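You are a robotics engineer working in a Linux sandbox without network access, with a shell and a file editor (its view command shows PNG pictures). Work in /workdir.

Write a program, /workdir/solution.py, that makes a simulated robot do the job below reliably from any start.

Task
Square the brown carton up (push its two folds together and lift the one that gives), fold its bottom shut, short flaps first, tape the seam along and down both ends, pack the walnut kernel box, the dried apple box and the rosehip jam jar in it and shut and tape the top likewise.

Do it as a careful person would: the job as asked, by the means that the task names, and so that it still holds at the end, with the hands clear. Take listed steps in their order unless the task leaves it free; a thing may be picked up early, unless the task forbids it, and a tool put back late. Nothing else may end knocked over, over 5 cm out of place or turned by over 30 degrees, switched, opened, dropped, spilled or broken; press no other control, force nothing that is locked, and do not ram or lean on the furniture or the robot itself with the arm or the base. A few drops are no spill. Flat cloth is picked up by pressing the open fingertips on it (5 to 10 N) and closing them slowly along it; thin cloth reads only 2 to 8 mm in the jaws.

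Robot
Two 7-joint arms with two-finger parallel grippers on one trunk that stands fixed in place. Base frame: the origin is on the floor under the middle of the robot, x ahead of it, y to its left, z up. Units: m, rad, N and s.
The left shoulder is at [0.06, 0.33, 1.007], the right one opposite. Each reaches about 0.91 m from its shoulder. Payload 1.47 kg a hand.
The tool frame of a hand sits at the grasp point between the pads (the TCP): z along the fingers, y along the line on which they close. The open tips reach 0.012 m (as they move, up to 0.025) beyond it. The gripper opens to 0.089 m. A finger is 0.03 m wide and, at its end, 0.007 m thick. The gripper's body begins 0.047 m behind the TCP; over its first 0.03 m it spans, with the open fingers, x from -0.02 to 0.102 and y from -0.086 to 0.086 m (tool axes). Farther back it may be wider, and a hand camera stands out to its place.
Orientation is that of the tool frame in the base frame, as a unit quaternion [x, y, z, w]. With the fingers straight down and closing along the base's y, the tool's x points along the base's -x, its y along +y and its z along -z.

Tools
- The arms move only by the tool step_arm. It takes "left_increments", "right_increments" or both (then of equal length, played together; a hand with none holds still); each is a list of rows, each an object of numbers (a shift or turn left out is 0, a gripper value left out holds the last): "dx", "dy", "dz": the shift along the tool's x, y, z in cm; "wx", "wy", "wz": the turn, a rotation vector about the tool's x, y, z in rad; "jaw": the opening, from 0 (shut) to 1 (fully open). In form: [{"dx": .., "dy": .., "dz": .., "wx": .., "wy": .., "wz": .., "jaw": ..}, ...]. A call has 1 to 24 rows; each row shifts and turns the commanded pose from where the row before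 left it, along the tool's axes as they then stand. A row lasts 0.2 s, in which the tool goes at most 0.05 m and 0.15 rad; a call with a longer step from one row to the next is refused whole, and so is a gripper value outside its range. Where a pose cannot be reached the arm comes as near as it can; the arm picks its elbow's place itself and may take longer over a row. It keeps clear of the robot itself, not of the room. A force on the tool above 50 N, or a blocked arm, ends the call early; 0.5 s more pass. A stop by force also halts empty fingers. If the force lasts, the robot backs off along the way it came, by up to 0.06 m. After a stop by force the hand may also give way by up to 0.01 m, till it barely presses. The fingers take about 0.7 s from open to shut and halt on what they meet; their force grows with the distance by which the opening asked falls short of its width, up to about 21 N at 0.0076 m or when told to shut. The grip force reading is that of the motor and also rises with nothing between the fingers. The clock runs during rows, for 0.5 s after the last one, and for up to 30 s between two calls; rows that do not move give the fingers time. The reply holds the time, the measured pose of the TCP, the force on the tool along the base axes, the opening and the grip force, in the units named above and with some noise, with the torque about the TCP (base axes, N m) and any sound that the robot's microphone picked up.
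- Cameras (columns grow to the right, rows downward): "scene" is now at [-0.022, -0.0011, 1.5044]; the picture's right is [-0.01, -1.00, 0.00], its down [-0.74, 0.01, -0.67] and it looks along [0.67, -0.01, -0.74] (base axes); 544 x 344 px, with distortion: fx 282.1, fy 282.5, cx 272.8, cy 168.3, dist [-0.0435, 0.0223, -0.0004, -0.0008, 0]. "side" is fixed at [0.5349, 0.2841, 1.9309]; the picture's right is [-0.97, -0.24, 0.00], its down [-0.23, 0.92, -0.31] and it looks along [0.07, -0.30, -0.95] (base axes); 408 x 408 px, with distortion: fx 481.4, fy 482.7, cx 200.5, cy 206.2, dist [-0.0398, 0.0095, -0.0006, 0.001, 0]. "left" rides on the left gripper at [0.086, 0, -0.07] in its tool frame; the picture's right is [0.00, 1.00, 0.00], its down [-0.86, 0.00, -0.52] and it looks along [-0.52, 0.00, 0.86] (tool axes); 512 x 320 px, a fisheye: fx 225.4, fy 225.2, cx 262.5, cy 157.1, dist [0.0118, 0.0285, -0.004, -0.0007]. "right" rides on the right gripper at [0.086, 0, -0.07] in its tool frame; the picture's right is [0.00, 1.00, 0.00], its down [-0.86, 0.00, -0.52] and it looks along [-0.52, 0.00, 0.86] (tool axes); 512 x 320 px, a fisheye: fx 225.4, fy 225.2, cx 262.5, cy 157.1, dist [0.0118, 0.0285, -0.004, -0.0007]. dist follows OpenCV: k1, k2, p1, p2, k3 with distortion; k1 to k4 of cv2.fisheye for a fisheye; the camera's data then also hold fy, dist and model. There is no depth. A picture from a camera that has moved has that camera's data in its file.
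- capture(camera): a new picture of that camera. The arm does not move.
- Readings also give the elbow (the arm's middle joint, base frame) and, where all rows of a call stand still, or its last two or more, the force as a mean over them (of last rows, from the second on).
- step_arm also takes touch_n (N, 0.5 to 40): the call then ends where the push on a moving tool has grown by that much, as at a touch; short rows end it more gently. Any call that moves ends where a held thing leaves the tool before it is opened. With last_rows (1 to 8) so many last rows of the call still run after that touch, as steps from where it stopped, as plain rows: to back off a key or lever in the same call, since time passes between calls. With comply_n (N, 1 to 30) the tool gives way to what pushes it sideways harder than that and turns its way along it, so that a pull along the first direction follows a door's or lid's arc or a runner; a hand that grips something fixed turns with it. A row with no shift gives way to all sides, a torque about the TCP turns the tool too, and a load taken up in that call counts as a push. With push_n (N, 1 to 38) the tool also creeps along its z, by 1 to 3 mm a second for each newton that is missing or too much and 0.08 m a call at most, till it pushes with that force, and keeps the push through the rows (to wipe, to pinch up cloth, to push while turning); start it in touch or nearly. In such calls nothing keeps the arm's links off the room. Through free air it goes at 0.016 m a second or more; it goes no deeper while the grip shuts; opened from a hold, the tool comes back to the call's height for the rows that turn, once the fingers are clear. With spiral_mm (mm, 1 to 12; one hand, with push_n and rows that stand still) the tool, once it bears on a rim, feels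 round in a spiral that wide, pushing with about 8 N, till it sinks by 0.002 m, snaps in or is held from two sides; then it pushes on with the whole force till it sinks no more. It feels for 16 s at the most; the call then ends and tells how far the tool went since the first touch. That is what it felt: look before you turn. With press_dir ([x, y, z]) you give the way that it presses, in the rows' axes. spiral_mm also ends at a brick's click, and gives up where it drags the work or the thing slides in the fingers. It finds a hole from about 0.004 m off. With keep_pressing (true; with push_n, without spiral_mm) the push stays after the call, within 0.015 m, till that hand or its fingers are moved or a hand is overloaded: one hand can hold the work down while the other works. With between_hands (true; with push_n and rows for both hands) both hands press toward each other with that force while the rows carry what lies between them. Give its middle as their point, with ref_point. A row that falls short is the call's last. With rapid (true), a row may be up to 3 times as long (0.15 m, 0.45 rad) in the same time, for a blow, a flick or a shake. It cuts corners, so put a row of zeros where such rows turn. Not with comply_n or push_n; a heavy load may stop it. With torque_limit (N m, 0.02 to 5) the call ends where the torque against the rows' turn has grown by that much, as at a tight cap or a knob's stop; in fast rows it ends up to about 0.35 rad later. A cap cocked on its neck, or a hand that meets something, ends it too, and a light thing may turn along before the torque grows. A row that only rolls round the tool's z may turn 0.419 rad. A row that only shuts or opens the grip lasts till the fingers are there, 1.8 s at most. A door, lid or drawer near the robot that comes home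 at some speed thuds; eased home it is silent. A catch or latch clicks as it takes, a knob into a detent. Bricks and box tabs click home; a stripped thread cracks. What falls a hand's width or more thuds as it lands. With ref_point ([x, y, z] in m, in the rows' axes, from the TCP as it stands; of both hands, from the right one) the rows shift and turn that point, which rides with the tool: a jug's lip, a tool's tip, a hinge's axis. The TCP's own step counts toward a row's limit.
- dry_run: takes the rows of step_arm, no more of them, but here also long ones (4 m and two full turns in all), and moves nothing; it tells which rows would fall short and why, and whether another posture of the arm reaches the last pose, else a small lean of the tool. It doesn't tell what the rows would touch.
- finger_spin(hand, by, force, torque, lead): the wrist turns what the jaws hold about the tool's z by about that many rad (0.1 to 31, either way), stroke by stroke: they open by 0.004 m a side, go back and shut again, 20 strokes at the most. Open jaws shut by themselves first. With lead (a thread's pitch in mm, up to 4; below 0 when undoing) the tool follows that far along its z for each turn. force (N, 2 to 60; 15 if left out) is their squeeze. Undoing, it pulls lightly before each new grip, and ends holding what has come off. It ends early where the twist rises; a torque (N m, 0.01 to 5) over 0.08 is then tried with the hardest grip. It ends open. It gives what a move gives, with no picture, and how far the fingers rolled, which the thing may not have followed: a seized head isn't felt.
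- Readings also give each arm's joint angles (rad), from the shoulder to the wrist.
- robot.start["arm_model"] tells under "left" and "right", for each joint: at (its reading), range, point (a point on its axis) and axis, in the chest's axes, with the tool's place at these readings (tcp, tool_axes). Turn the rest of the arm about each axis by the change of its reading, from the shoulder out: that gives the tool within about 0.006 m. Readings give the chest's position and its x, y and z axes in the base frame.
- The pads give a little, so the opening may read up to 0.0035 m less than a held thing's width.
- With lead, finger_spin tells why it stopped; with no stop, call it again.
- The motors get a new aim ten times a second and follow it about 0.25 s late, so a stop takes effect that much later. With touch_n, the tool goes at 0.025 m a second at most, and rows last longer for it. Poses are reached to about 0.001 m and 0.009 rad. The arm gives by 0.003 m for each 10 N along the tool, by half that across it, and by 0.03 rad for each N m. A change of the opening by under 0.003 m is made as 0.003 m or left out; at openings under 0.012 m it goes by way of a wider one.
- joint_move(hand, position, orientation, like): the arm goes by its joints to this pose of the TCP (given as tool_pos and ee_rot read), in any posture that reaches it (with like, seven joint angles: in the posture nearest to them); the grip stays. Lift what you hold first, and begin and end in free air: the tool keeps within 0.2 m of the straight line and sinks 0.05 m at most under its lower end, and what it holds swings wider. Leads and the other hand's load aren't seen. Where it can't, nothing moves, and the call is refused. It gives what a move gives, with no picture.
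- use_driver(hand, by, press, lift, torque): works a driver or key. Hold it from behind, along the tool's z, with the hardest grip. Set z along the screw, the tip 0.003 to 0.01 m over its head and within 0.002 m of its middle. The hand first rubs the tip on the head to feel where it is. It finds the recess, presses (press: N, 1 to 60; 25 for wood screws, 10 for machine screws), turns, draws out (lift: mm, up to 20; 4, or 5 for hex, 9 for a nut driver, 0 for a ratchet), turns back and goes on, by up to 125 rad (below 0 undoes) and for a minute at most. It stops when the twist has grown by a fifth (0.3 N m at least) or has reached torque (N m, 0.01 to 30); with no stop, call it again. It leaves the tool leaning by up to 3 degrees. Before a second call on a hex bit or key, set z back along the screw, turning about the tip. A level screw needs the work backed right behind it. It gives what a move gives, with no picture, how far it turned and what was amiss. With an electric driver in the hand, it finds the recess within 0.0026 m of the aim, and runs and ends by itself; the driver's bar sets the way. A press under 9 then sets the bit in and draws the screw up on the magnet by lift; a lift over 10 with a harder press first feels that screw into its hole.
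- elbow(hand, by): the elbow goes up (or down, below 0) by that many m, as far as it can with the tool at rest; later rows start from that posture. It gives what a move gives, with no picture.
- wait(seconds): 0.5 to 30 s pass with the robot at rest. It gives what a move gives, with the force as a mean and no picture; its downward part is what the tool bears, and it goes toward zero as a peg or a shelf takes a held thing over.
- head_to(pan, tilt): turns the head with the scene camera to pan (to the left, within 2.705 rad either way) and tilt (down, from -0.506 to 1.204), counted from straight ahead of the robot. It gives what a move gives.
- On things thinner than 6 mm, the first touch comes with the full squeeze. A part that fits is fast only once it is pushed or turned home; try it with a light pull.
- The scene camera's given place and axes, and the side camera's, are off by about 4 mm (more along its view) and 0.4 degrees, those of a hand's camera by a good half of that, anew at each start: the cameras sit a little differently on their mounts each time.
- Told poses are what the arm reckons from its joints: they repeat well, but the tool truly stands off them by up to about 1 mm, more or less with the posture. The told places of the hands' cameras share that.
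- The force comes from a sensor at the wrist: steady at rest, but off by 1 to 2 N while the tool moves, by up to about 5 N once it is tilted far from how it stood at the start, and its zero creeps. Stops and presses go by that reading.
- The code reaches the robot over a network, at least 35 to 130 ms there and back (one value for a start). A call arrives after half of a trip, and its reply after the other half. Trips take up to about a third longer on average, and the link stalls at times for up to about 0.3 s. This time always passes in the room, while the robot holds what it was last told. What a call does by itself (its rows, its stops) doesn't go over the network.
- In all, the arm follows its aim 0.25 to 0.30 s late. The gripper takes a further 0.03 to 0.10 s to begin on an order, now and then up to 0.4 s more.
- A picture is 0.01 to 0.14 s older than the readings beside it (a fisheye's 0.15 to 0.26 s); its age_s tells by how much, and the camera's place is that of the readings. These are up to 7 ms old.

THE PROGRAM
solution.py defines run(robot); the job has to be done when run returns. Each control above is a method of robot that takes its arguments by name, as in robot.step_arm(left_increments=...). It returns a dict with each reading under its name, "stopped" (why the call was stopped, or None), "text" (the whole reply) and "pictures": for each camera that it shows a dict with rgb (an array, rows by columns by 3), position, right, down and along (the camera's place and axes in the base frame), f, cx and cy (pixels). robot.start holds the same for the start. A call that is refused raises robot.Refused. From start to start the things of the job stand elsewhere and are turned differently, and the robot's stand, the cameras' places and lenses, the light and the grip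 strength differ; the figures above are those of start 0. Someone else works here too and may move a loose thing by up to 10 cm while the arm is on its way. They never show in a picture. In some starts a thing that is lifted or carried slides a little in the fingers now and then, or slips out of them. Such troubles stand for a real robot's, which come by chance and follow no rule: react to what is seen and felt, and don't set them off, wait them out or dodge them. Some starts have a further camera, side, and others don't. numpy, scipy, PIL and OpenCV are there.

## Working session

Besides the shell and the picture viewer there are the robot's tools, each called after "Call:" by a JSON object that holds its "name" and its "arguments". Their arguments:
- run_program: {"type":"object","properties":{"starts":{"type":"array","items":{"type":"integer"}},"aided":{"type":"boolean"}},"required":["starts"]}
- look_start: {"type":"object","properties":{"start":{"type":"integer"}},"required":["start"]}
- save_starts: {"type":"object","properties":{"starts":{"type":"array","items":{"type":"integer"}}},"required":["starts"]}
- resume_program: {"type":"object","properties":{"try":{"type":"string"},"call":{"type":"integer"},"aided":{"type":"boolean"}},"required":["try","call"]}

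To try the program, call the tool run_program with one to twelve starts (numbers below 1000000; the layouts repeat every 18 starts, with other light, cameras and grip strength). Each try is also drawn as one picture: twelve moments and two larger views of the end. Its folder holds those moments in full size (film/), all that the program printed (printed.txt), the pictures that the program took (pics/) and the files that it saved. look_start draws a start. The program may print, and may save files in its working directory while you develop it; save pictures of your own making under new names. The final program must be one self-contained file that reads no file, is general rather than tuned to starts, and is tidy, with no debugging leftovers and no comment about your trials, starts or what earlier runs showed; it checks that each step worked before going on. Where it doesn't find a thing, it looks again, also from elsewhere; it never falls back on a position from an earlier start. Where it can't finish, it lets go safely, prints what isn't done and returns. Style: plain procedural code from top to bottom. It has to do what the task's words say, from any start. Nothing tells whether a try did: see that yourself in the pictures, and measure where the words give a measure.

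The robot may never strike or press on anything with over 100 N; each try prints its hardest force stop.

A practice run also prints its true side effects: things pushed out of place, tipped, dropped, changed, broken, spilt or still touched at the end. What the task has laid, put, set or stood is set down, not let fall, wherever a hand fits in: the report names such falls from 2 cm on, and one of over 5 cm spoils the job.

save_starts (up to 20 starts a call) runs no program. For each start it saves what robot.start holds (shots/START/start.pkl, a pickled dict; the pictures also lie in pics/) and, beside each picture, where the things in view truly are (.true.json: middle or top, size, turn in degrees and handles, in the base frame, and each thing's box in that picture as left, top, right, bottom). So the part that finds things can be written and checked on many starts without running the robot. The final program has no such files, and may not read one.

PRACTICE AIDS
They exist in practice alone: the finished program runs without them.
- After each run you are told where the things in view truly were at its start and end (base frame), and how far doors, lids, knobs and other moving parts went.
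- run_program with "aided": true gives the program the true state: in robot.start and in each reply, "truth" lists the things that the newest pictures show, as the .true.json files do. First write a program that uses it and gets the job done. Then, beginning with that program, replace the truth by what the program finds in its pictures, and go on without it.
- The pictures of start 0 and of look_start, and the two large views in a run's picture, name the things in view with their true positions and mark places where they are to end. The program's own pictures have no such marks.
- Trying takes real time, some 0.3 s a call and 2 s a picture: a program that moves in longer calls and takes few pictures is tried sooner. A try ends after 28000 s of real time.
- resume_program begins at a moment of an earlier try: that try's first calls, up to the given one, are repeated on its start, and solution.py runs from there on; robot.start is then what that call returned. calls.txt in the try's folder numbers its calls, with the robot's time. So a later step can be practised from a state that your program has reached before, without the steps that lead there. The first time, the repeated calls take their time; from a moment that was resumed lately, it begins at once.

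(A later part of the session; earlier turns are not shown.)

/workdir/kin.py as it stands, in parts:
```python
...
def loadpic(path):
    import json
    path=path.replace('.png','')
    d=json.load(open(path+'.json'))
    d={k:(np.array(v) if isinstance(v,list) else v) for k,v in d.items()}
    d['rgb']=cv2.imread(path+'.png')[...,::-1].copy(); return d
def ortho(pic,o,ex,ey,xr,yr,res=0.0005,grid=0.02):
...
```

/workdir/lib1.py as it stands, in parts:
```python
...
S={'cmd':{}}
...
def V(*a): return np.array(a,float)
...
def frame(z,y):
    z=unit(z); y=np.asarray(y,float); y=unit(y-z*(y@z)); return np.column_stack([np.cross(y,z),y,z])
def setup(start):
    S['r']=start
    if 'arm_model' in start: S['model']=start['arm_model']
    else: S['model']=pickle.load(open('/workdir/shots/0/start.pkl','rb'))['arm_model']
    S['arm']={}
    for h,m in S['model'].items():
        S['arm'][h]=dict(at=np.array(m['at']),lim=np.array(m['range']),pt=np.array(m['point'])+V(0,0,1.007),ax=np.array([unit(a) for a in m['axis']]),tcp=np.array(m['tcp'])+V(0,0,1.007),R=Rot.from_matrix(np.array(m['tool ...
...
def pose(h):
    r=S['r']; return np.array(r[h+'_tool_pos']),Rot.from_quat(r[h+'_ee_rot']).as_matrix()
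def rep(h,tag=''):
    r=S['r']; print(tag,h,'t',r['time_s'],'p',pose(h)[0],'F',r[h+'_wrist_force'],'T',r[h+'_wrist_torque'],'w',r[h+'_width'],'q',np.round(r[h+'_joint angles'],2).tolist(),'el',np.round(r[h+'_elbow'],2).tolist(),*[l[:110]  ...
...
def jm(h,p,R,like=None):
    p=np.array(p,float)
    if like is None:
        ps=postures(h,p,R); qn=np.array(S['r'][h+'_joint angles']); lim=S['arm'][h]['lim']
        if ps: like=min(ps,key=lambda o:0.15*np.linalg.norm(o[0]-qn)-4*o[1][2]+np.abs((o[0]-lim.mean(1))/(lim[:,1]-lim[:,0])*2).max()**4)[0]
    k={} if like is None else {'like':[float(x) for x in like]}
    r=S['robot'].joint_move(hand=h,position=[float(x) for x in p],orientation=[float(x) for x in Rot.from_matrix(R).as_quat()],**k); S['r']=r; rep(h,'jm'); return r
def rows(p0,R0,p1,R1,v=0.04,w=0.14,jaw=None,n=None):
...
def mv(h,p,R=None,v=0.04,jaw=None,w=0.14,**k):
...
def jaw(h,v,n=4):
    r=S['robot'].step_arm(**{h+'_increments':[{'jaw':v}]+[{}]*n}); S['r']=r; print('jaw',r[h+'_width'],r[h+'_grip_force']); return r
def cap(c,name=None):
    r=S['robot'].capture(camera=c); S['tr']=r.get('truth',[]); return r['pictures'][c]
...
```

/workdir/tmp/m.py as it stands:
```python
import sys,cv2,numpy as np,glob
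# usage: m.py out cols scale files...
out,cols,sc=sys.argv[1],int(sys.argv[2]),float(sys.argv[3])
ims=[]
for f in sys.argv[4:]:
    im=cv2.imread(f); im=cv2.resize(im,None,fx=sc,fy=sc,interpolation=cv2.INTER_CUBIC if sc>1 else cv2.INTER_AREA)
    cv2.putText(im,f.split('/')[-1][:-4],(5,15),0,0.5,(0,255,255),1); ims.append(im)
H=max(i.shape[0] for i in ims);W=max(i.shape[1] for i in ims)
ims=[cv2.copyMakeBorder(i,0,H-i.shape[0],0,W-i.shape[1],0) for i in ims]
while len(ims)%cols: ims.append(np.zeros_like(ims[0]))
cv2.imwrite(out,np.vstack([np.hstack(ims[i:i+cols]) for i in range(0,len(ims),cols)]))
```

Call:
{"name": "run_program", "arguments": {"starts": [0]}}

```text
start 0: the program ran to its end; ended at 13 s after 9 calls; force stops 0; side effects: none; picture: runs/006_start0/film.png
truly, at the start (base frame, m): brown carton middle [0.674, -0.18, 0.742], turned -90.0 degrees; walnut kernel box middle [0.626, 0.177, 0.769], turned -15.0 degrees; brown carton inside top [0.632, -0.18, 0.813], turned -90.0 degrees; dried apple box middle [0.601, 0.085, 0.767], turned -10.0 degrees; rosehip jam jar middle [0.65, 0.266, 0.781], turned -5.0 degrees; brown carton left bottom flap middle [0.595, -0.15, 0.748], turned to 0.0 degrees (shut 90.0, open 0.0); brown carton front bottom flap middle [0.591, -0.18, 0.742], turned to 0.0 degrees (shut 90.0, open 0.0); brown carton back bottom flap middle [0.591, -0.32, 0.751], turned to 0.0 degrees (shut 90.0, open 0.0); brown carton left wall middle [0.674, -0.15, 0.748], turned to 2.0 degrees (shut 90.0, open 0.0); brown carton back wall middle [0.674, -0.32, 0.751], turned to 178.0 degrees (shut 90.0, open 0.0)
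truly, at the end (base frame, m): brown carton middle [0.674, -0.18, 0.742], turned -90.0 degrees; walnut kernel box middle [0.626, 0.177, 0.769], turned -15.0 degrees; brown carton inside top [0.632, -0.18, 0.813], turned -90.0 degrees; dried apple box middle [0.601, 0.085, 0.767], turned -10.0 degrees; rosehip jam jar middle [0.65, 0.266, 0.781], turned -5.0 degrees; brown carton front bottom flap middle [0.591, -0.18, 0.742], turned to 0.0 degrees (shut 90.0, open 0.0); brown carton left bottom flap middle [0.595, -0.15, 0.748], turned to 0.0 degrees (shut 90.0, open 0.0); brown carton back bottom flap middle [0.591, -0.32, 0.751], turned to 0.0 degrees (shut 90.0, open 0.0); brown carton left wall middle [0.674, -0.15, 0.748], turned to 2.0 degrees (shut 90.0, open 0.0); brown carton back wall middle [0.674, -0.32, 0.751], turned to 178.0 degrees (shut 90.0, open 0.0); brown carton left top flap middle [0.754, -0.15, 0.748], turned to 0.0 degrees (shut 90.0, open 0.0); brown carton front top flap middle [0.758, -0.18, 0.742], turned to 0.0 degrees (shut 90.0, open 0.0); brown carton back top flap middle [0.758, -0.32, 0.751], turned to 0.0 degrees (shut 90.0, open 0.0); produce board middle [0.625, 0.174, 0.744], turned -15.0 degrees; blue tape gun middle [0.719, -0.51, 0.769], turned 0.0 degrees
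truly, parts that move: brown carton left bottom flap turns from 90 (shut) to 0 (open) degrees: 0 at the start, 0 to 0 on the way, 0 at the end; brown carton front bottom flap turns from 90 (shut) to 0 (open) degrees: 0 at the start, 0 to 0 on the way, 0 at the end; brown carton back bottom flap turns from 90 (shut) to 0 (open) degrees: 0 at the start, 0 to 0 on the way, 0 at the end; brown carton left wall turns from 90 (shut) to 0 (open) degrees: 2 at the start, 2 to 2 on the way, 2 at the end; brown carton back wall turns from 90 (shut) to 0 (open) degrees: 178 at the start, 178 to 178 on the way, 178 at the end; brown carton left top flap turns from 90 (shut) to 0 (open) degrees: 0 at the start, 0 to 0 on the way, 0 at the end; brown carton front top flap turns from 90 (shut) to 0 (open) degrees: 0 at the start, 0 to 0 on the way, 0 at the end; brown carton back top flap turns from 90 (shut) to 0 (open) degrees: 0 at the start, 0 to 0 on the way, 0 at the end
mv right t 1.8 p [ 0.5506 -0.2002  0.9302] F [-0.2, 0.1, 0.5] T [-0.01, -0.03, 0.0] w 0.0887 q [2.22, -0.57, -1.76, 1.92, -0.6, 1.18, -2.46] el [0.2, -0.43, 1.25]
jm left t 5.0 p [0.5508 0.0189 1.0739] F [0.4, 1.4, -0.5] T [-0.18, 0.03, -0.06] w 0.0887 q [-0.04, 0.13, 0.3, 1.9, 1.18, 1.13, 1.26] el [0.15, 0.32, 1.29]
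jaw 0.0 12.0
mv right t 10.6 p [ 0.5494 -0.1998  0.9302] F [0.0, -0.2, -0.2] T [0.03, 0.0, 0.0] w 0.0 q [2.37, -0.34, -2.01, 1.95, -0.34, 1.08, -1.06] el [0.18, -0.38, 1.28]
jaw 0.0887 0.1
```

```bash
cd /workdir; d=$(ls -d runs/* | tail -1); python3 -c "
from kin import *
import glob
fs=sorted(glob.glob('$d/pics/*left.png'))[1:]
ims=[]
for f in fs:
    im=ortho(loadpic(f),[0.55,-0.2,0.93],[1,0,0],[0,0,1],(-0.12,0.12),(-0.04,0.34),res=0.0005,grid=0.02)
    ims.append(np.clip(255*(im/255.)**0.7,0,255).astype(np.uint8))
cv2.imwrite('tmp/a.png',np.hstack(ims))
"
```

```text
(no output)
```

View /workdir/tmp/a.png

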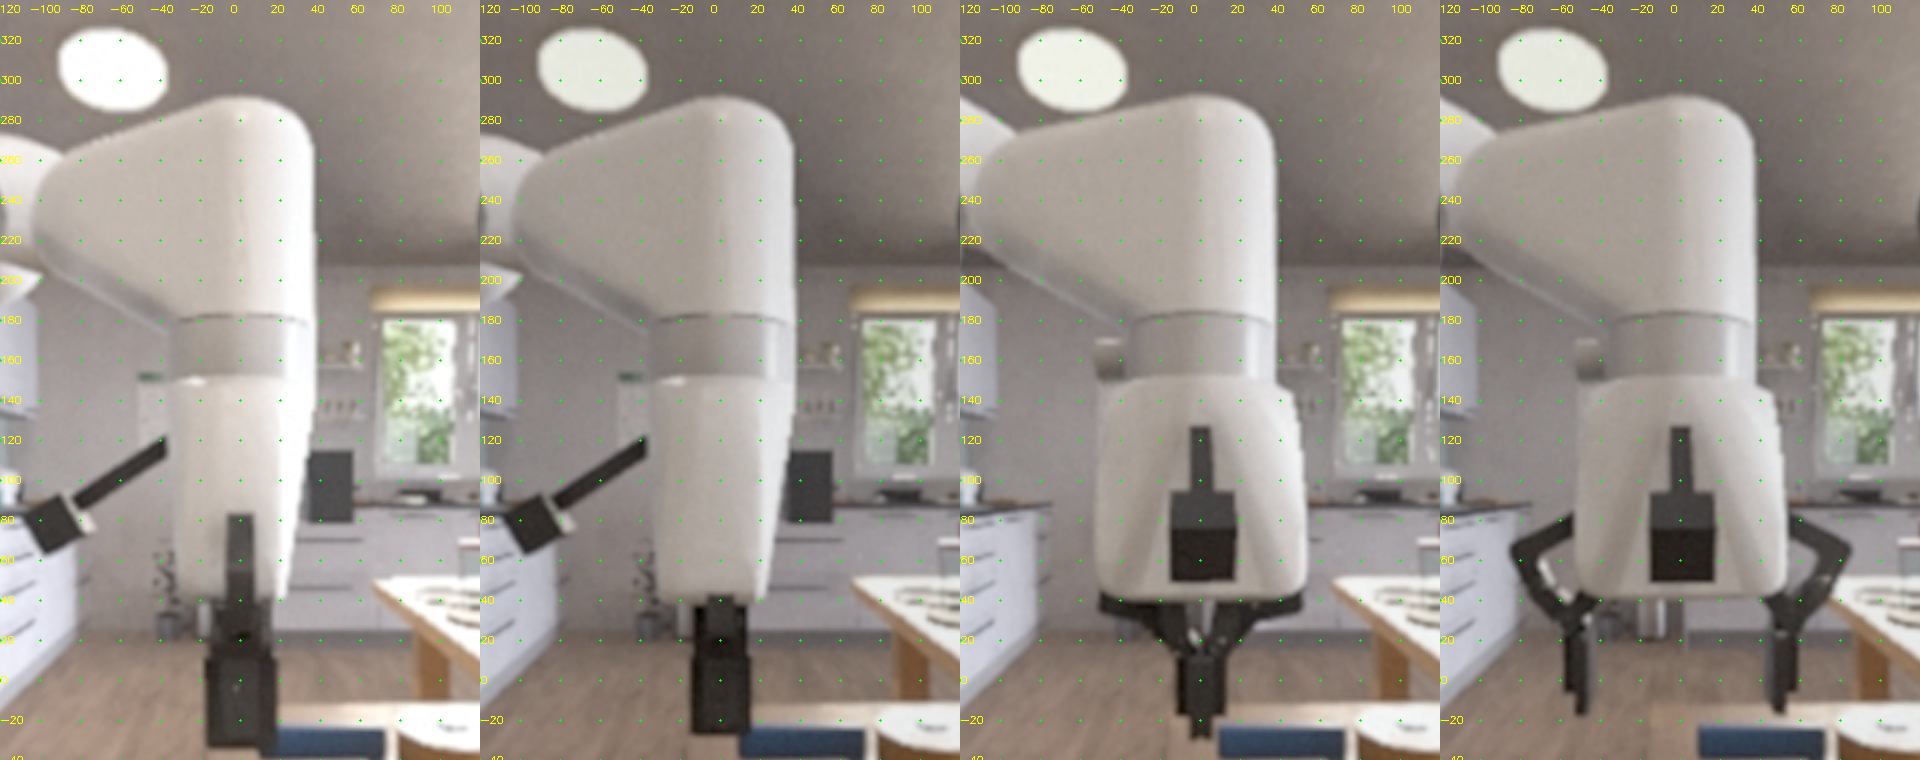

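```bash
cd /workdir
cat >> lib1.py <<'E'
def cst(c='side',tag=''):
    cap(c); o=[]
    for t in S['tr']:
        n=t['name']
        if n=='brown carton': o.insert(0,'root %s yaw %s tilt %s |'%(t['centre'],t['yaw'],t['tilt']))
        elif 'now' in t: w=n.split()[2:]; o.append('%s=%.0f'%(''.join(x[0] for x in w if x!='flap'),t['now'])+('' if x_ok(t) else ''))
    print('  C',tag,*o)
def x_ok(t): return True
def tipz(width):
    return float(np.interp(width,[0,0.02,0.04,0.06,0.075,0.0887],[0.025,0.0245,0.023,0.02,0.0165,0.012]))
def mv2(pl,Rl,pr,Rr,v=0.04,**k):
    a=pose('left');b=pose('right')
    Rl=a[1] if Rl is None else Rl; Rr=b[1] if Rr is None else Rr
    n=max(len(rows(*a,pl,Rl,v)),len(rows(*b,pr,Rr,v)))
    S['r']=S['robot'].step_arm(left_increments=rows(*a,pl,Rl,n=n),right_increments=rows(*b,pr,Rr,n=n),**k); rep('left');rep('right')
def rel(h,d,n=1,rest=0,**k):
    R=pose(h)[1]; d=R.T@np.array(d,float)/n*100
    S['r']=S['robot'].step_arm(**{h+'_increments':[dict(dx=d[0],dy=d[1],dz=d[2])]*n+[{}]*rest},**k)
def brief(tag=''):
    r=S['r']; print(tag,'t',r['time_s'],*['%s %s F%s'%(h[0],pose(h)[0],r[h+'_wrist_force']) for h in('left','right')],(r['stopped'] or '')[:60])
E
cat lib1.py > solution.py; cat >> solution.py <<'E'
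def run(robot):
    S['robot']=robot; setup(robot.start)
    a=np.radians(25); RL=frame([0,-np.sin(a),-np.cos(a)],[1,0,0])
    print(RL)
    cl=V(-0.015,0,0.025)
    jaw('left',0)
    jm('left',V(0.674,-0.076,0.80)-RL@cl,RL)
    mv('left',V(0.674,-0.076,0.74+0.0127+0.001)-RL@cl,RL,v=0.01)
    a=np.radians(15); RR=frame([0,np.sin(a),-np.cos(a)],[0,1,0])
    cr=V(0,-0.0444,0.012)
    mv('right',V(0.66,-0.43,0.82)-RR@cr,RR)
    mv('right',V(0.66,-0.43,0.743)-RR@cr,RR,v=0.01)
    cst()
    mv('right',V(0.66,-0.40,0.743)-RR@cr,RR,v=0.005,touch_n=4); brief(); cst()
    for i in range(3):
        rel('right',[0,0.002,0.0],rest=2); brief(); cst()
    cap('right')
    th=np.radians(2)
    for t in [5,8,12,16,22,30,40,50,60,70,80,90]:
        t=np.radians(t); d=0.14*V(0,np.cos(th)-np.cos(t),np.sin(t)-np.sin(th)); th=t
        rel('right',d,n=3,rest=2); brief('%.0f'%np.degrees(t)); cst()
    cap('scene')
E
```

```text
(no output)
```

Call:
{"name": "run_program", "arguments": {"starts": [0], "aided": true}}

```text
start 0: the program ran to its end; ended at 41 s after 40 calls; force stops 0; side effects: parcel left is still touched; parcel right is still touched; picture: runs/007_start0/film.png
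truly, at the start (base frame, m): brown carton middle [0.674, -0.18, 0.742], turned -90.0 degrees; walnut kernel box middle [0.626, 0.177, 0.769], turned -15.0 degrees; brown carton inside top [0.632, -0.18, 0.813], turned -90.0 degrees; dried apple box middle [0.601, 0.085, 0.767], turned -10.0 degrees; rosehip jam jar middle [0.65, 0.266, 0.781], turned -5.0 degrees; brown carton left bottom flap middle [0.595, -0.15, 0.748], turned to 0.0 degrees (shut 90.0, open 0.0); brown carton front bottom flap middle [0.591, -0.18, 0.742], turned to 0.0 degrees (shut 90.0, open 0.0); brown carton back bottom flap middle [0.591, -0.32, 0.751], turned to 0.0 degrees (shut 90.0, open 0.0); brown carton left wall middle [0.674, -0.15, 0.748], turned to 2.0 degrees (shut 90.0, open 0.0); brown carton back wall middle [0.674, -0.32, 0.751], turned to 178.0 degrees (shut 90.0, open 0.0)
truly, at the end (base frame, m): brown carton middle [0.686, -0.104, 0.798], turned -92.0 degrees; walnut kernel box middle [0.626, 0.177, 0.769], turned -15.0 degrees; brown carton inside top [0.645, -0.061, 0.857], turned -92.0 degrees; dried apple box middle [0.601, 0.085, 0.767], turned -10.0 degrees; rosehip jam jar middle [0.65, 0.266, 0.781], turned -5.0 degrees; brown carton left wall middle [0.687, -0.076, 0.786], turned to 2.0 degrees (shut 90.0, open 0.0); brown carton back wall middle [0.681, -0.213, 0.885], turned to 178.0 degrees (shut 90.0, open 0.0); brown carton right bottom flap middle [0.6, -0.238, 0.898], turned to -0.0 degrees (shut 90.0, open 0.0); brown carton back bottom flap middle [0.597, -0.21, 0.885], turned to 0.0 degrees (shut 90.0, open 0.0); brown carton left bottom flap middle [0.607, -0.072, 0.786], turned to 0.0 degrees (shut 90.0, open 0.0); brown carton left top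 flap middle [0.767, -0.079, 0.786], turned to 0.0 degrees (shut 90.0, open 0.0); brown carton front bottom flap middle [0.602, -0.1, 0.798], turned to 0.0 degrees (shut 90.0, open 0.0); brown carton back top flap middle [0.765, -0.217, 0.885], turned to 0.0 degrees (shut 90.0, open 0.0); brown carton front top flap middle [0.769, -0.107, 0.798], turned to 0.0 degrees (shut 90.0, open 0.0); produce board middle [0.625, 0.174, 0.744], turned -15.0 degrees; blue tape gun middle [0.719, -0.51, 0.769], turned 0.0 degrees
truly, parts that move: brown carton left bottom flap turns from 90 (shut) to 0 (open) degrees: 0 at the start, 0 to 0 on the way, 0 at the end; brown carton front bottom flap turns from 90 (shut) to 0 (open) degrees: 0 at the start, 0 to 0 on the way, 0 at the end; brown carton back bottom flap turns from 90 (shut) to 0 (open) degrees: 0 at the start, 0 to 0 on the way, 0 at the end; brown carton left wall turns from 90 (shut) to 0 (open) degrees: 2 at the start, 2 to 2.1 on the way, 2 at the end; brown carton back wall turns from 90 (shut) to 0 (open) degrees: 178 at the start, 178 to 178 on the way, 178 at the end; brown carton left top flap turns from 90 (shut) to 0 (open) degrees: 0 at the start, 0 to 0 on the way, 0 at the end; brown carton front top flap turns from 90 (shut) to 0 (open) degrees: 0 at the start, 0 to 0 on the way, 0 at the end; brown carton back top flap turns from 90 (shut) to 0 (open) degrees: 0 at the start, 0 to 0 on the way, 0 at the end
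.6, -0.8] 
  C  root [0.676, -0.158, 0.742] yaw -90.0 tilt 0 | bw=178 lw=2 bb=0 lb=0 lt=0 bt=0 fb=0 ft=0
5 t 20.7 l [ 0.6742 -0.0512  0.7705] F[0.1, 4.2, 2.0] r [ 0.6601 -0.3553  0.773 ] F[-0.4, -4.3, -0.6] 
  C  root [0.676, -0.157, 0.744] yaw -90.0 tilt 1 | bw=178 lw=2 bb=0 lb=0 lt=0 bt=0 fb=0 ft=0
8 t 22.6 l [ 0.6743 -0.051   0.7706] F[0.0, 4.2, 2.0] r [ 0.6597 -0.355   0.7809] F[-0.3, -4.1, -1.0] 
  C  root [0.676, -0.157, 0.746] yaw -90.0 tilt 3 | bw=178 lw=2 bb=0 lb=0 lt=0 bt=0 fb=0 ft=0
12 t 24.3 l [ 0.6746 -0.0505  0.7709] F[0.0, 4.7, 2.4] r [ 0.6598 -0.3538  0.7905] F[-0.3, -5.1, -0.7] 
  C  root [0.676, -0.157, 0.749] yaw -90.0 tilt 4 | bw=178 lw=2 bb=0 lb=0 lt=0 bt=0 fb=0 ft=0
16 t 26.1 l [ 0.6748 -0.0502  0.7714] F[0.2, 4.2, 2.7] r [ 0.6603 -0.3519  0.7999] F[-0.3, -5.5, -0.7] 
  C  root [0.676, -0.155, 0.752] yaw -90.0 tilt 6 | bw=178 lw=2 bb=0 lb=0 lt=0 bt=0 fb=0 ft=0
22 t 27.9 l [ 0.6754 -0.0498  0.7717] F[-0.6, 5.5, 3.4] r [ 0.6599 -0.3482  0.8145] F[-0.3, -6.9, -0.4] 
  C  root [0.676, -0.153, 0.756] yaw -90.0 tilt 8 | bw=178 lw=2 bb=0 lb=0 lt=0 bt=0 fb=0 ft=0
30 t 29.7 l [ 0.6763 -0.0487  0.7723] F[-0.1, 6.6, 4.4] r [ 0.6599 -0.3421  0.8322] F[-0.4, -9.8, 0.8] 
  C  root [0.677, -0.15, 0.761] yaw -91.0 tilt 11 | bw=178 lw=2 bb=0 lb=0 lt=0 bt=0 fb=0 ft=0
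40 t 31.5 l [ 0.6779 -0.0466  0.7741] F[0.1, 9.0, 5.8] r [ 0.6609 -0.331   0.8534] F[-0.4, -13.0, 2.5] 
  C  root [0.678, -0.143, 0.768] yaw -91.0 tilt 15 | lw=2 bw=178 bb=0 lb=0 lt=0 bt=0 fb=0 ft=0
50 t 33.2 l [ 0.6793 -0.0452  0.7768] F[0.7, 10.9, 8.5] r [ 0.6615 -0.3171  0.8721] F[-0.9, -16.2, 4.4] 
  C  root [0.679, -0.133, 0.773] yaw -91.0 tilt 19 | lw=2 bw=178 lb=0 bb=0 lt=0 fb=0 bt=0 ft=0
60 t 35.0 l [ 0.6815 -0.042   0.7789] F[0.0, 15.3, 11.9] r [ 0.6615 -0.3003  0.8871] F[-0.7, -20.0, 5.8] 
  C  root [0.681, -0.123, 0.779] yaw -91.0 tilt 22 | lw=2 bw=178 lb=0 lt=0 bb=0 fb=0 ft=0 bt=0
70 t 36.8 l [ 0.6838 -0.0366  0.7809] F[-0.7, 21.5, 14.4] r [ 0.6625 -0.2866  0.8994] F[-1.8, -30.5, 10.0] 
  C  root [0.683, -0.115, 0.783] yaw -92.0 tilt 25 | lw=2 bw=178 lb=0 lt=0 bb=0 fb=0 ft=0 bt=0
80 t 38.6 l [ 0.6879 -0.0311  0.7869] F[-3.0, 30.6, 22.2] r [ 0.663  -0.2605  0.9073] F[-0.5, -27.1, 8.3] 
  C  root [0.685, -0.102, 0.791] yaw -92.0 tilt 30 | lw=2 bw=178 bb=0 lb=0 lt=0 fb=0 ft=0 bt=0
90 t 40.4 l [ 0.6877 -0.0353  0.7907] F[-1.6, 26.4, 24.5] r [ 0.6643 -0.2422  0.9156] F[-3.2, -35.6, 17.7] 
  C  root [0.686, -0.104, 0.798] yaw -92.0 tilt 35 | lw=2 bw=178 bb=0 lb=0 lt=0 fb=0 bt=0 ft=0
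```

```bash
cd /workdir; d=$(ls -d runs/* | tail -1); head -22 $d/printed.txt | cut -c1-200; python3 tmp/m.py tmp/a.png 3 1 $d/film/0[345]*.png $d/pics/*right.png $d/film/11*
```

```text
[[ 0.      1.      0.    ]
 [ 0.9063  0.     -0.4226]
 [-0.4226  0.     -0.9063]]
jaw 0.0 17.1
jm left t 4.2 p [ 0.6741 -0.0515  0.8165] F [0.4, 0.7, -0.4] T [-0.13, 0.05, -0.02] w 0.0 q [0.25, 0.96, 0.34, 1.19, 0.16, 0.85, 1.9] el [0.32, 0.25, 1.14]
mv left t 5.8 p [ 0.6743 -0.0523  0.7701] F [0.4, 0.1, 0.1] T [-0.03, 0.04, -0.02] w 0.0 q [0.26, 1.03, 0.33, 1.18, 0.17, 0.77, 1.87] el [0.32, 0.24, 1.12]
mv right t 9.3 p [ 0.66   -0.3901  0.8438] F [-0.4, -0.8, -0.3] T [0.12, -0.07, -0.02] w 0.0887 q [2.13, -1.09, -1.89, 1.52, -0.8, 1.23, -2.86] el [0.24, -0.53, 1.13]
mv right t 12.3 p [ 0.6602 -0.3906  0.7651] F [-0.2, -0.7, -0.3] T [0.11, -0.04, -0.01] w 0.0887 q [2.16, -1.19, -2.0, 1.54, -0.88, 1.1, -2.86] el [0.25, -0.54, 1.1]
  C  root [0.674, -0.18, 0.742] yaw -90.0 tilt 0 | bw=178 lw=2 bb=0 bt=0 lb=0 lt=0 fb=0 ft=0
mv right t 14.4 p [ 0.6596 -0.3602  0.766 ] F [-0.1, -1.0, -0.6] T [0.12, -0.01, -0.01] w 0.0887 q [2.19, -1.19, -1.99, 1.57, -0.88, 1.08, -2.8] el [0.26, -0.53, 1.1]
 t 14.4 l [ 0.6738 -0.0527  0.7696] F[0.3, 0.6, -0.4] r [ 0.6596 -0.3602  0.766 ] F[-0.1, -1.0, -0.6] 
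  C  root [0.676, -0.162, 0.742] yaw -90.0 tilt 0 | bw=178 lw=2 bb=0 lb=0 lt=0 bt=0 fb=0 ft=0
 t 15.8 l [ 0.674  -0.0524  0.7698] F[0.4, 1.5, 0.1] r [ 0.6597 -0.3585  0.766 ] F[-0.4, -1.9, -0.7] 
  C  root [0.676, -0.16, 0.742] yaw -90.0 tilt 0 | bw=178 lw=2 bb=0 lb=0 lt=0 bt=0 fb=0 ft=0
 t 17.2 l [ 0.6738 -0.052   0.7703] F[0.2, 2.6, 1.2] r [ 0.6598 -0.3571  0.766 ] F[0.1, -3.3, -0.7] 
  C  root [0.676, -0.159, 0.742] yaw -90.0 tilt 0 | bw=178 lw=2 bb=0 lb=0 lt=0 bt=0 fb=0 ft=0
 t 18.8 l [ 0.6739 -0.0516  0.7706] F[0.3, 3.5, 1.8] r [ 0.66   -0.3559  0.7658] F[-0.1, -4.6, -0.8] 
  C  root [0.676, -0.158, 0.742] yaw -90.0 tilt 0 | bw=178 lw=2 bb=0 lb=0 lt=0 bt=0 fb=0 ft=0
5 t 20.7 l [ 0.6742 -0.0512  0.7705] F[0.1, 4.2, 2.0] r [ 0.6601 -0.3553  0.773 ] F[-0.4, -4.3, -0.6] 
  C  root [0.676, -0.157, 0.744] yaw -90.0 tilt 1 | bw=178 lw=2 bb=0 lb=0 lt=0 bt=0 fb=0 ft=0
8 t 22.6 l [ 0.6743 -0.051   0.7706] F[0.0, 4.2, 2.0] r [ 0.6597 -0.355   0.7809] F[-0.3, -4.1, -1.0] 
  C  root [0.676, -0.157, 0.746] yaw -90.0 tilt 3 | bw=178 lw=2 bb=0 lb=0 lt=0 bt=0 fb=0 ft=0
```

View /workdir/tmp/a.png

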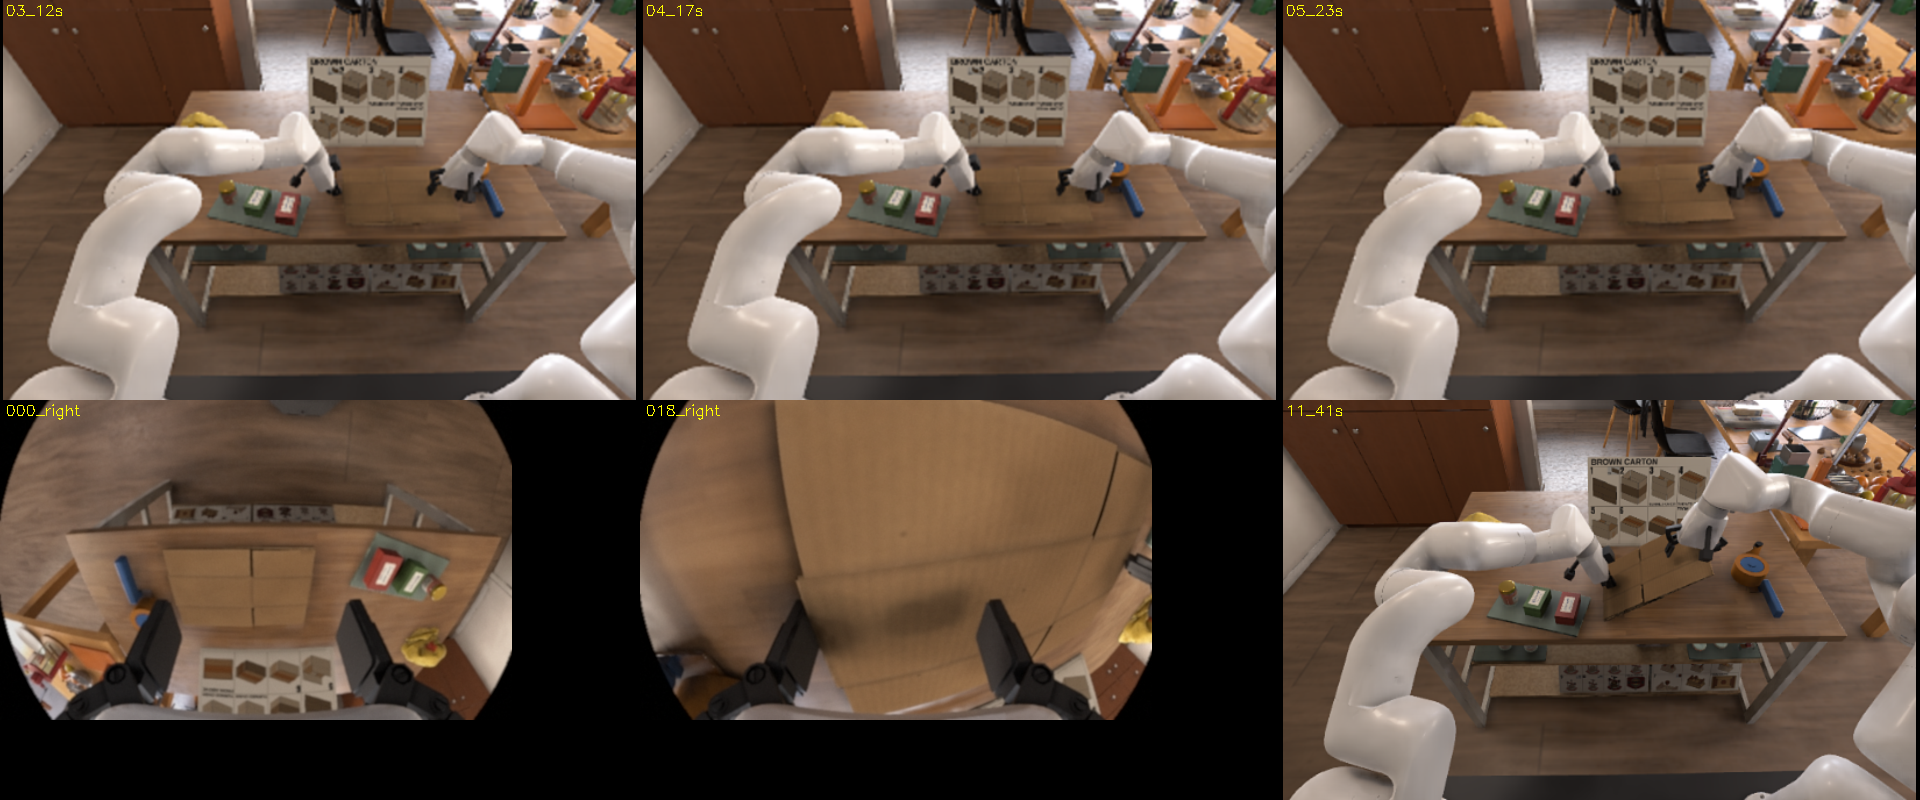

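```bash
cd /workdir; cat lib1.py > solution.py; cat >> solution.py <<'E'
def run(robot):
    S['robot']=robot; setup(robot.start)
    a=np.radians(8); RL=frame([0,-np.sin(a),-np.cos(a)],[0,1,0])
    RL=frame([0,-np.sin(a),-np.cos(a)],[0,-1,0])
    cl=V(0,0.006,0.025)
    jaw('left',0)
    jm('left',V(0.666,-0.072,0.80)-RL@cl,RL)
    mv('left',V(0.666,-0.072,0.75)-RL@cl,RL,v=0.02)
    mv('left',V(0.666,-0.072,0.735)-RL@cl,RL,v=0.003,touch_n=2)
    a=np.radians(-5); RR=frame([0,np.sin(a),-np.cos(a)],[0,1,0])
    cr=V(0,0.006,0.025)
    mv('right',V(0.666,-0.428,0.82)-RR@cr,RR,jaw=0)
    mv('right',V(0.666,-0.428,0.746)-RR@cr,RR,v=0.01)
    mv('right',V(0.666,-0.40,0.746)-RR@cr,RR,v=0.005,touch_n=4); brief(); cst()
    for i in range(8):
        rel('right',[0,0.003,0.001],rest=2); brief(); cst()
    cap('right')
E
```

```text
(no output)
```

Call:
{"name": "run_program", "arguments": {"starts": [0], "aided": true}}

```text
start 0: the program ran to its end; ended at 27 s after 25 calls; force stops 0; side effects: parcel is still touched; parcel right is still touched; parcel back is still touched; parcel left is still touched; picture: runs/008_start0/film.png
truly, at the start (base frame, m): brown carton middle [0.674, -0.18, 0.742], turned -90.0 degrees; walnut kernel box middle [0.626, 0.177, 0.769], turned -15.0 degrees; brown carton inside top [0.632, -0.18, 0.813], turned -90.0 degrees; dried apple box middle [0.601, 0.085, 0.767], turned -10.0 degrees; rosehip jam jar middle [0.65, 0.266, 0.781], turned -5.0 degrees; brown carton left bottom flap middle [0.595, -0.15, 0.748], turned to 0.0 degrees (shut 90.0, open 0.0); brown carton front bottom flap middle [0.591, -0.18, 0.742], turned to 0.0 degrees (shut 90.0, open 0.0); brown carton back bottom flap middle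 [0.591, -0.32, 0.751], turned to 0.0 degrees (shut 90.0, open 0.0); brown carton left wall middle [0.674, -0.15, 0.748], turned to 2.0 degrees (shut 90.0, open 0.0); brown carton back wall middle [0.674, -0.32, 0.751], turned to 178.0 degrees (shut 90.0, open 0.0)
truly, at the end (base frame, m): brown carton middle [0.678, -0.16, 0.742], turned -91.0 degrees; walnut kernel box middle [0.626, 0.177, 0.769], turned -15.0 degrees; brown carton inside top [0.636, -0.16, 0.813], turned -91.0 degrees; dried apple box middle [0.601, 0.085, 0.767], turned -10.0 degrees; rosehip jam jar middle [0.65, 0.266, 0.781], turned -5.0 degrees; brown carton left wall middle [0.679, -0.13, 0.752], turned to 5.0 degrees (shut 90.0, open 0.0); brown carton left bottom flap middle [0.599, -0.129, 0.752], turned to 0.0 degrees (shut 90.0, open 0.0); brown carton back wall middle [0.676, -0.3, 0.758], turned to 175.0 degrees (shut 90.0, open 0.0); brown carton right bottom flap middle [0.596, -0.329, 0.748], turned to -0.0 degrees (shut 90.0, open 0.0); brown carton left top flap middle [0.759, -0.131, 0.752], turned to 0.0 degrees (shut 90.0, open 0.0); brown carton back bottom flap middle [0.592, -0.298, 0.758], turned to 0.0 degrees (shut 90.0, open 0.0); blue tape gun middle [0.719, -0.51, 0.769], turned 0.0 degrees; brown carton front bottom flap middle [0.595, -0.159, 0.742], turned to 0.0 degrees (shut 90.0, open 0.0); brown carton back top flap middle [0.76, -0.301, 0.758], turned to 0.0 degrees (shut 90.0, open 0.0); brown carton front top flap middle [0.762, -0.162, 0.742], turned to 0.0 degrees (shut 90.0, open 0.0); produce board middle [0.625, 0.174, 0.744], turned -15.0 degrees
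truly, parts that move: brown carton left bottom flap turns from 90 (shut) to 0 (open) degrees: 0 at the start, 0 to 0 on the way, 0 at the end; brown carton front bottom flap turns from 90 (shut) to 0 (open) degrees: 0 at the start, 0 to 0 on the way, 0 at the end; brown carton back bottom flap turns from 90 (shut) to 0 (open) degrees: 0 at the start, 0 to 0 on the way, 0 at the end; brown carton left wall turns from 90 (shut) to 0 (open) degrees: 2 at the start, 2 to 5 on the way, 5 at the end; brown carton back wall turns from 90 (shut) to 0 (open) degrees: 178 at the start, 175 to 178 on the way, 175 at the end; brown carton left top flap turns from 90 (shut) to 0 (open) degrees: 0 at the start, 0 to 0 on the way, 0 at the end; brown carton front top flap turns from 90 (shut) to 0 (open) degrees: 0 at the start, 0 to 0 on the way, 0 at the end; brown carton back top flap turns from 90 (shut) to 0 (open) degrees: 0 at the start, 0 to 0 on the way, 0 at the end
ed by as much as was asked; the commanded pose now li
mv right t 11.1 p [ 0.6656 -0.4317  0.8456] F [0.1, 0.0, 0.7] T [0.02, 0.01, 0.01] w 0.0 q [2.24, -0.97, -2.01, 1.5, -0.98, 1.29, -2.76] el [0.25, -0.5, 1.15]
mv right t 13.4 p [ 0.6665 -0.4314  0.7706] F [0.1, -0.1, 0.0] T [0.02, 0.0, -0.01] w 0.0 q [2.27, -1.08, -2.09, 1.52, -1.09, 1.18, -2.71] el [0.27, -0.51, 1.12]
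mv ERR [ 0.0005 -0.0083  0.0003] right t 15.4 p [ 0.6665 -0.4121  0.7717] F [0.2, -0.8, -0.2] T [0.01, 0.01, 0.0] w 0.0 q [2.3, -1.06, -2.1, 1.54, -1.07, 1.17, -2.68] el [0.27, -0.5, 1.13] stopped in row 6 (right hand): the force on the tool changed by as much as was asked; the commanded pose now l
 t 15.4 l [ 0.6664 -0.0599  0.7652] F[0.0, 1.4, 0.1] r [ 0.6665 -0.4121  0.7717] F[0.2, -0.8, -0.2] stopped in row 6 (right hand): the force on the tool changed
  C  root [0.676, -0.169, 0.742] yaw -90.0 tilt 0 | lw=2 lb=0 bw=178 lt=0 bb=0 fb=0 bt=0 ft=0
 t 16.8 l [ 0.6665 -0.0592  0.7652] F[-0.1, 3.0, 0.3] r [ 0.6665 -0.4114  0.7725] F[0.2, -3.0, -0.2] 
  C  root [0.676, -0.169, 0.742] yaw -90.0 tilt 0 | lw=2 lb=0 bw=178 lt=0 bb=0 fb=0 bt=0 ft=0
 t 18.1 l [ 0.6671 -0.0584  0.7654] F[-0.4, 4.0, 0.4] r [ 0.666  -0.4105  0.7734] F[0.3, -4.2, -0.1] 
  C  root [0.676, -0.168, 0.742] yaw -91.0 tilt 0 | lw=2 lb=0 bw=178 lt=0 bb=0 fb=0 bt=0 ft=0
 t 19.5 l [ 0.6673 -0.0575  0.7654] F[-0.6, 5.6, 1.0] r [ 0.666  -0.409   0.7744] F[0.2, -6.1, -0.4] 
  C  root [0.676, -0.167, 0.742] yaw -91.0 tilt 0 | lw=2 lb=0 bw=178 lt=0 bb=0 fb=0 bt=0 ft=0
 t 20.9 l [ 0.6677 -0.0564  0.7655] F[-0.4, 6.9, 1.5] r [ 0.6659 -0.4076  0.7759] F[0.3, -7.2, -0.2] 
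  C  root [0.677, -0.165, 0.743] yaw -91.0 tilt 1 | lw=2 lb=0 bw=178 lt=0 bb=0 fb=0 bt=0 ft=0
 t 22.3 l [ 0.668  -0.0552  0.7655] F[-0.3, 8.1, 1.6] r [ 0.6658 -0.4063  0.7762] F[0.2, -9.2, -0.4] 
  C  root [0.677, -0.164, 0.743] yaw -91.0 tilt 1 | lw=2 lb=0 bw=178 lt=0 bb=0 fb=0 bt=0 ft=0
 t 23.9 l [ 0.6685 -0.0541  0.7654] F[-0.4, 9.8, 2.0] r [ 0.6661 -0.4049  0.7774] F[0.5, -10.6, 0.3] 
  C  root [0.677, -0.163, 0.743] yaw -91.0 tilt 1 | lw=2 lb=0 bw=178 lt=0 bb=0 fb=0 bt=0 ft=0
 t 25.3 l [ 0.6692 -0.0529  0.7654] F[-0.6, 10.9, 2.7] r [ 0.6662 -0.4031  0.7783] F[0.4, -12.4, -0.2] 
  C  root [0.678, -0.162, 0.744] yaw -91.0 tilt 1 | lw=2 lb=0 bw=178 lt=0 bb=0 fb=0 bt=0 ft=0
 t 26.7 l [ 0.6696 -0.0517  0.7657] F[-0.7, 13.0, 3.0] r [ 0.6666 -0.4016  0.7793] F[0.2, -14.1, 0.3] 
  C  root [0.678, -0.16, 0.742] yaw -91.0 tilt 0 | lw=5 lb=0 bw=175 lt=0 bb=0 fb=0 bt=0 ft=0
```

```bash
cd /workdir
cat lib1.py > solution.py; cat >> solution.py <<'E'
def run(robot):
    S['robot']=robot; setup(robot.start)
    th=np.radians(5); pre=0.024
    for t,p in [(10,0.018),(16,0.012),(24,0.009),(32,0.007),(40,0.006),(50,0.005)]:
        t=np.radians(t); d=0.14*V(0,np.cos(th)-np.cos(t),np.sin(t)-np.sin(th))+V(0,p-pre,0); th=t; pre=p
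        rel('right',d,n=3,rest=2); brief('%.0f'%np.degrees(t)); cst()
    cap('scene')
    rel('right',[0,-0.06,0],n=6); brief(); cst()
    robot.wait(seconds=3); cst()
E
```

```text
(no output)
```

Call:
{"name": "resume_program", "arguments": {"try": "008_start0", "call": 25, "aided": true}}

```text
start 0: the program ran to its end; ended at 44 s after 17 calls; force stops 0; side effects: none; picture: runs/009_start0/film.png
truly, at the start (base frame, m): brown carton middle [0.674, -0.18, 0.742], turned -90.0 degrees; walnut kernel box middle [0.626, 0.177, 0.769], turned -15.0 degrees; brown carton inside top [0.632, -0.18, 0.813], turned -90.0 degrees; dried apple box middle [0.601, 0.085, 0.767], turned -10.0 degrees; rosehip jam jar middle [0.65, 0.266, 0.781], turned -5.0 degrees; brown carton left bottom flap middle [0.595, -0.15, 0.748], turned to 0.0 degrees (shut 90.0, open 0.0); brown carton front bottom flap middle [0.591, -0.18, 0.742], turned to 0.0 degrees (shut 90.0, open 0.0); brown carton back bottom flap middle [0.591, -0.32, 0.751], turned to 0.0 degrees (shut 90.0, open 0.0); brown carton left wall middle [0.674, -0.15, 0.748], turned to 2.0 degrees (shut 90.0, open 0.0); brown carton back wall middle [0.674, -0.32, 0.751], turned to 178.0 degrees (shut 90.0, open 0.0)
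truly, at the end (base frame, m): brown carton middle [0.676, -0.173, 0.742], turned -91.0 degrees; walnut kernel box middle [0.626, 0.177, 0.769], turned -15.0 degrees; brown carton inside top [0.634, -0.172, 0.814], turned -91.0 degrees; dried apple box middle [0.601, 0.085, 0.767], turned -10.0 degrees; rosehip jam jar middle [0.65, 0.266, 0.781], turned -5.0 degrees; brown carton left wall middle [0.676, -0.14, 0.764], turned to 15.4 degrees (shut 90.0, open 0.0); brown carton left bottom flap middle [0.596, -0.139, 0.764], turned to 0.0 degrees (shut 90.0, open 0.0); brown carton left top flap middle [0.756, -0.14, 0.764], turned to 0.0 degrees (shut 90.0, open 0.0); brown carton front bottom flap middle [0.592, -0.172, 0.742], turned to -0.0 degrees (shut 90.0, open 0.0); brown carton right wall middle [0.674, -0.341, 0.76], turned to 15.4 degrees (shut 90.0, open 0.0); brown carton back wall middle [0.675, -0.307, 0.783], turned to 164.6 degrees (shut 90.0, open 0.0); brown carton front top flap middle [0.76, -0.173, 0.742], turned to -0.0 degrees (shut 90.0, open 0.0); brown carton right bottom flap middle [0.594, -0.34, 0.76], turned to -0.0 degrees (shut 90.0, open 0.0); blue tape gun middle [0.719, -0.51, 0.769], turned 0.0 degrees; brown carton back bottom flap middle [0.591, -0.307, 0.783], turned to 0.0 degrees (shut 90.0, open 0.0); brown carton back top flap middle [0.758, -0.308, 0.783], turned to 0.0 degrees (shut 90.0, open 0.0)
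truly, parts that move: brown carton left bottom flap turns from 90 (shut) to 0 (open) degrees: 0 at the start, 0 to 0 on the way, 0 at the end; brown carton front bottom flap turns from 90 (shut) to 0 (open) degrees: 0 at the start, 0 to 0 on the way, -0 at the end; brown carton back bottom flap turns from 90 (shut) to 0 (open) degrees: 0 at the start, 0 to 0 on the way, 0 at the end; brown carton left wall turns from 90 (shut) to 0 (open) degrees: 2 at the start, 2 to 50.6 on the way, 15.4 at the end; brown carton back wall turns from 90 (shut) to 0 (open) degrees: 178 at the start, 129.4 to 178 on the way, 164.6 at the end; brown carton left top flap turns from 90 (shut) to 0 (open) degrees: 0 at the start, 0 to 0 on the way, 0 at the end; brown carton front top flap turns from 90 (shut) to 0 (open) degrees: 0 at the start, 0 to 0 on the way, -0 at the end; brown carton back top flap turns from 90 (shut) to 0 (open) degrees: 0 at the start, 0 to 0 on the way, 0 at the end
10 t 28.6 l [ 0.6695 -0.0528  0.7657] F[-0.2, 11.1, 2.3] r [ 0.6664 -0.4021  0.7913] F[0.2, -9.5, 0.0] 
  C  root [0.678, -0.161, 0.744] yaw -91.0 tilt 1 | lw=7 lb=0 bw=173 rb=-0 lt=0 bb=0 fb=0 bt=0 ft=0
16 t 30.4 l [ 0.669  -0.054   0.7655] F[0.3, 9.6, 1.8] r [ 0.6665 -0.4024  0.8059] F[0.1, -7.3, 0.3] 
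  C  root [0.678, -0.163, 0.748] yaw -91.0 tilt 4 | lw=7 lb=0 bw=173 rb=-0 lt=0 bb=0 fb=0 bt=0 ft=0
24 t 32.2 l [ 0.6689 -0.0539  0.7654] F[0.4, 9.8, 1.8] r [ 0.6656 -0.3999  0.8246] F[0.3, -8.6, 0.7] 
  C  root [0.678, -0.163, 0.754] yaw -91.0 tilt 7 | lw=7 lb=0 bw=173 rb=-0 lt=0 fb=0 bb=0 bt=0 ft=0
32 t 34.0 l [ 0.6689 -0.0535  0.7652] F[-0.1, 10.4, 1.7] r [ 0.6666 -0.3951  0.842 ] F[0.5, -11.0, 1.9] 
  C  root [0.678, -0.162, 0.757] yaw -91.0 tilt 9 | lw=10 lb=0 bw=170 rb=-0 lt=0 fb=0 bb=0 bt=0 ft=0
40 t 35.8 l [ 0.6681 -0.0568  0.7661] F[0.0, 5.7, 1.7] r [ 0.6669 -0.3793  0.8584] F[0.2, -4.8, 0.8] 
  C  root [0.677, -0.168, 0.743] yaw -91.0 tilt 1 | lw=39 lb=0 bw=141 lt=0 rb=-0 bb=0 fb=0 bt=0 ft=0
50 t 37.5 l [ 0.6681 -0.0574  0.767 ] F[-0.2, 5.2, 2.4] r [ 0.6664 -0.3622  0.8754] F[0.3, -3.5, 1.2] 
  C  root [0.677, -0.171, 0.742] yaw -91.0 tilt 0 | lw=51 lb=0 bw=129 lt=0 rb=-0 bb=0 fb=0 bt=0 ft=0
 t 39.7 l [ 0.6663 -0.0602  0.7651] F[0.1, 0.1, -0.4] r [ 0.6659 -0.4198  0.8746] F[0.0, 0.1, 0.1] 
  C  root [0.676, -0.173, 0.742] yaw -91.0 tilt 0 | lw=15 lb=0 lt=0 fb=-0 bw=165 ft=-0 rb=-0 bb=0 bt=0
  C  root [0.676, -0.173, 0.742] yaw -91.0 tilt 0 | lw=15 lb=0 lt=0 fb=-0 bw=165 ft=-0 rb=-0 bb=0 bt=0
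```

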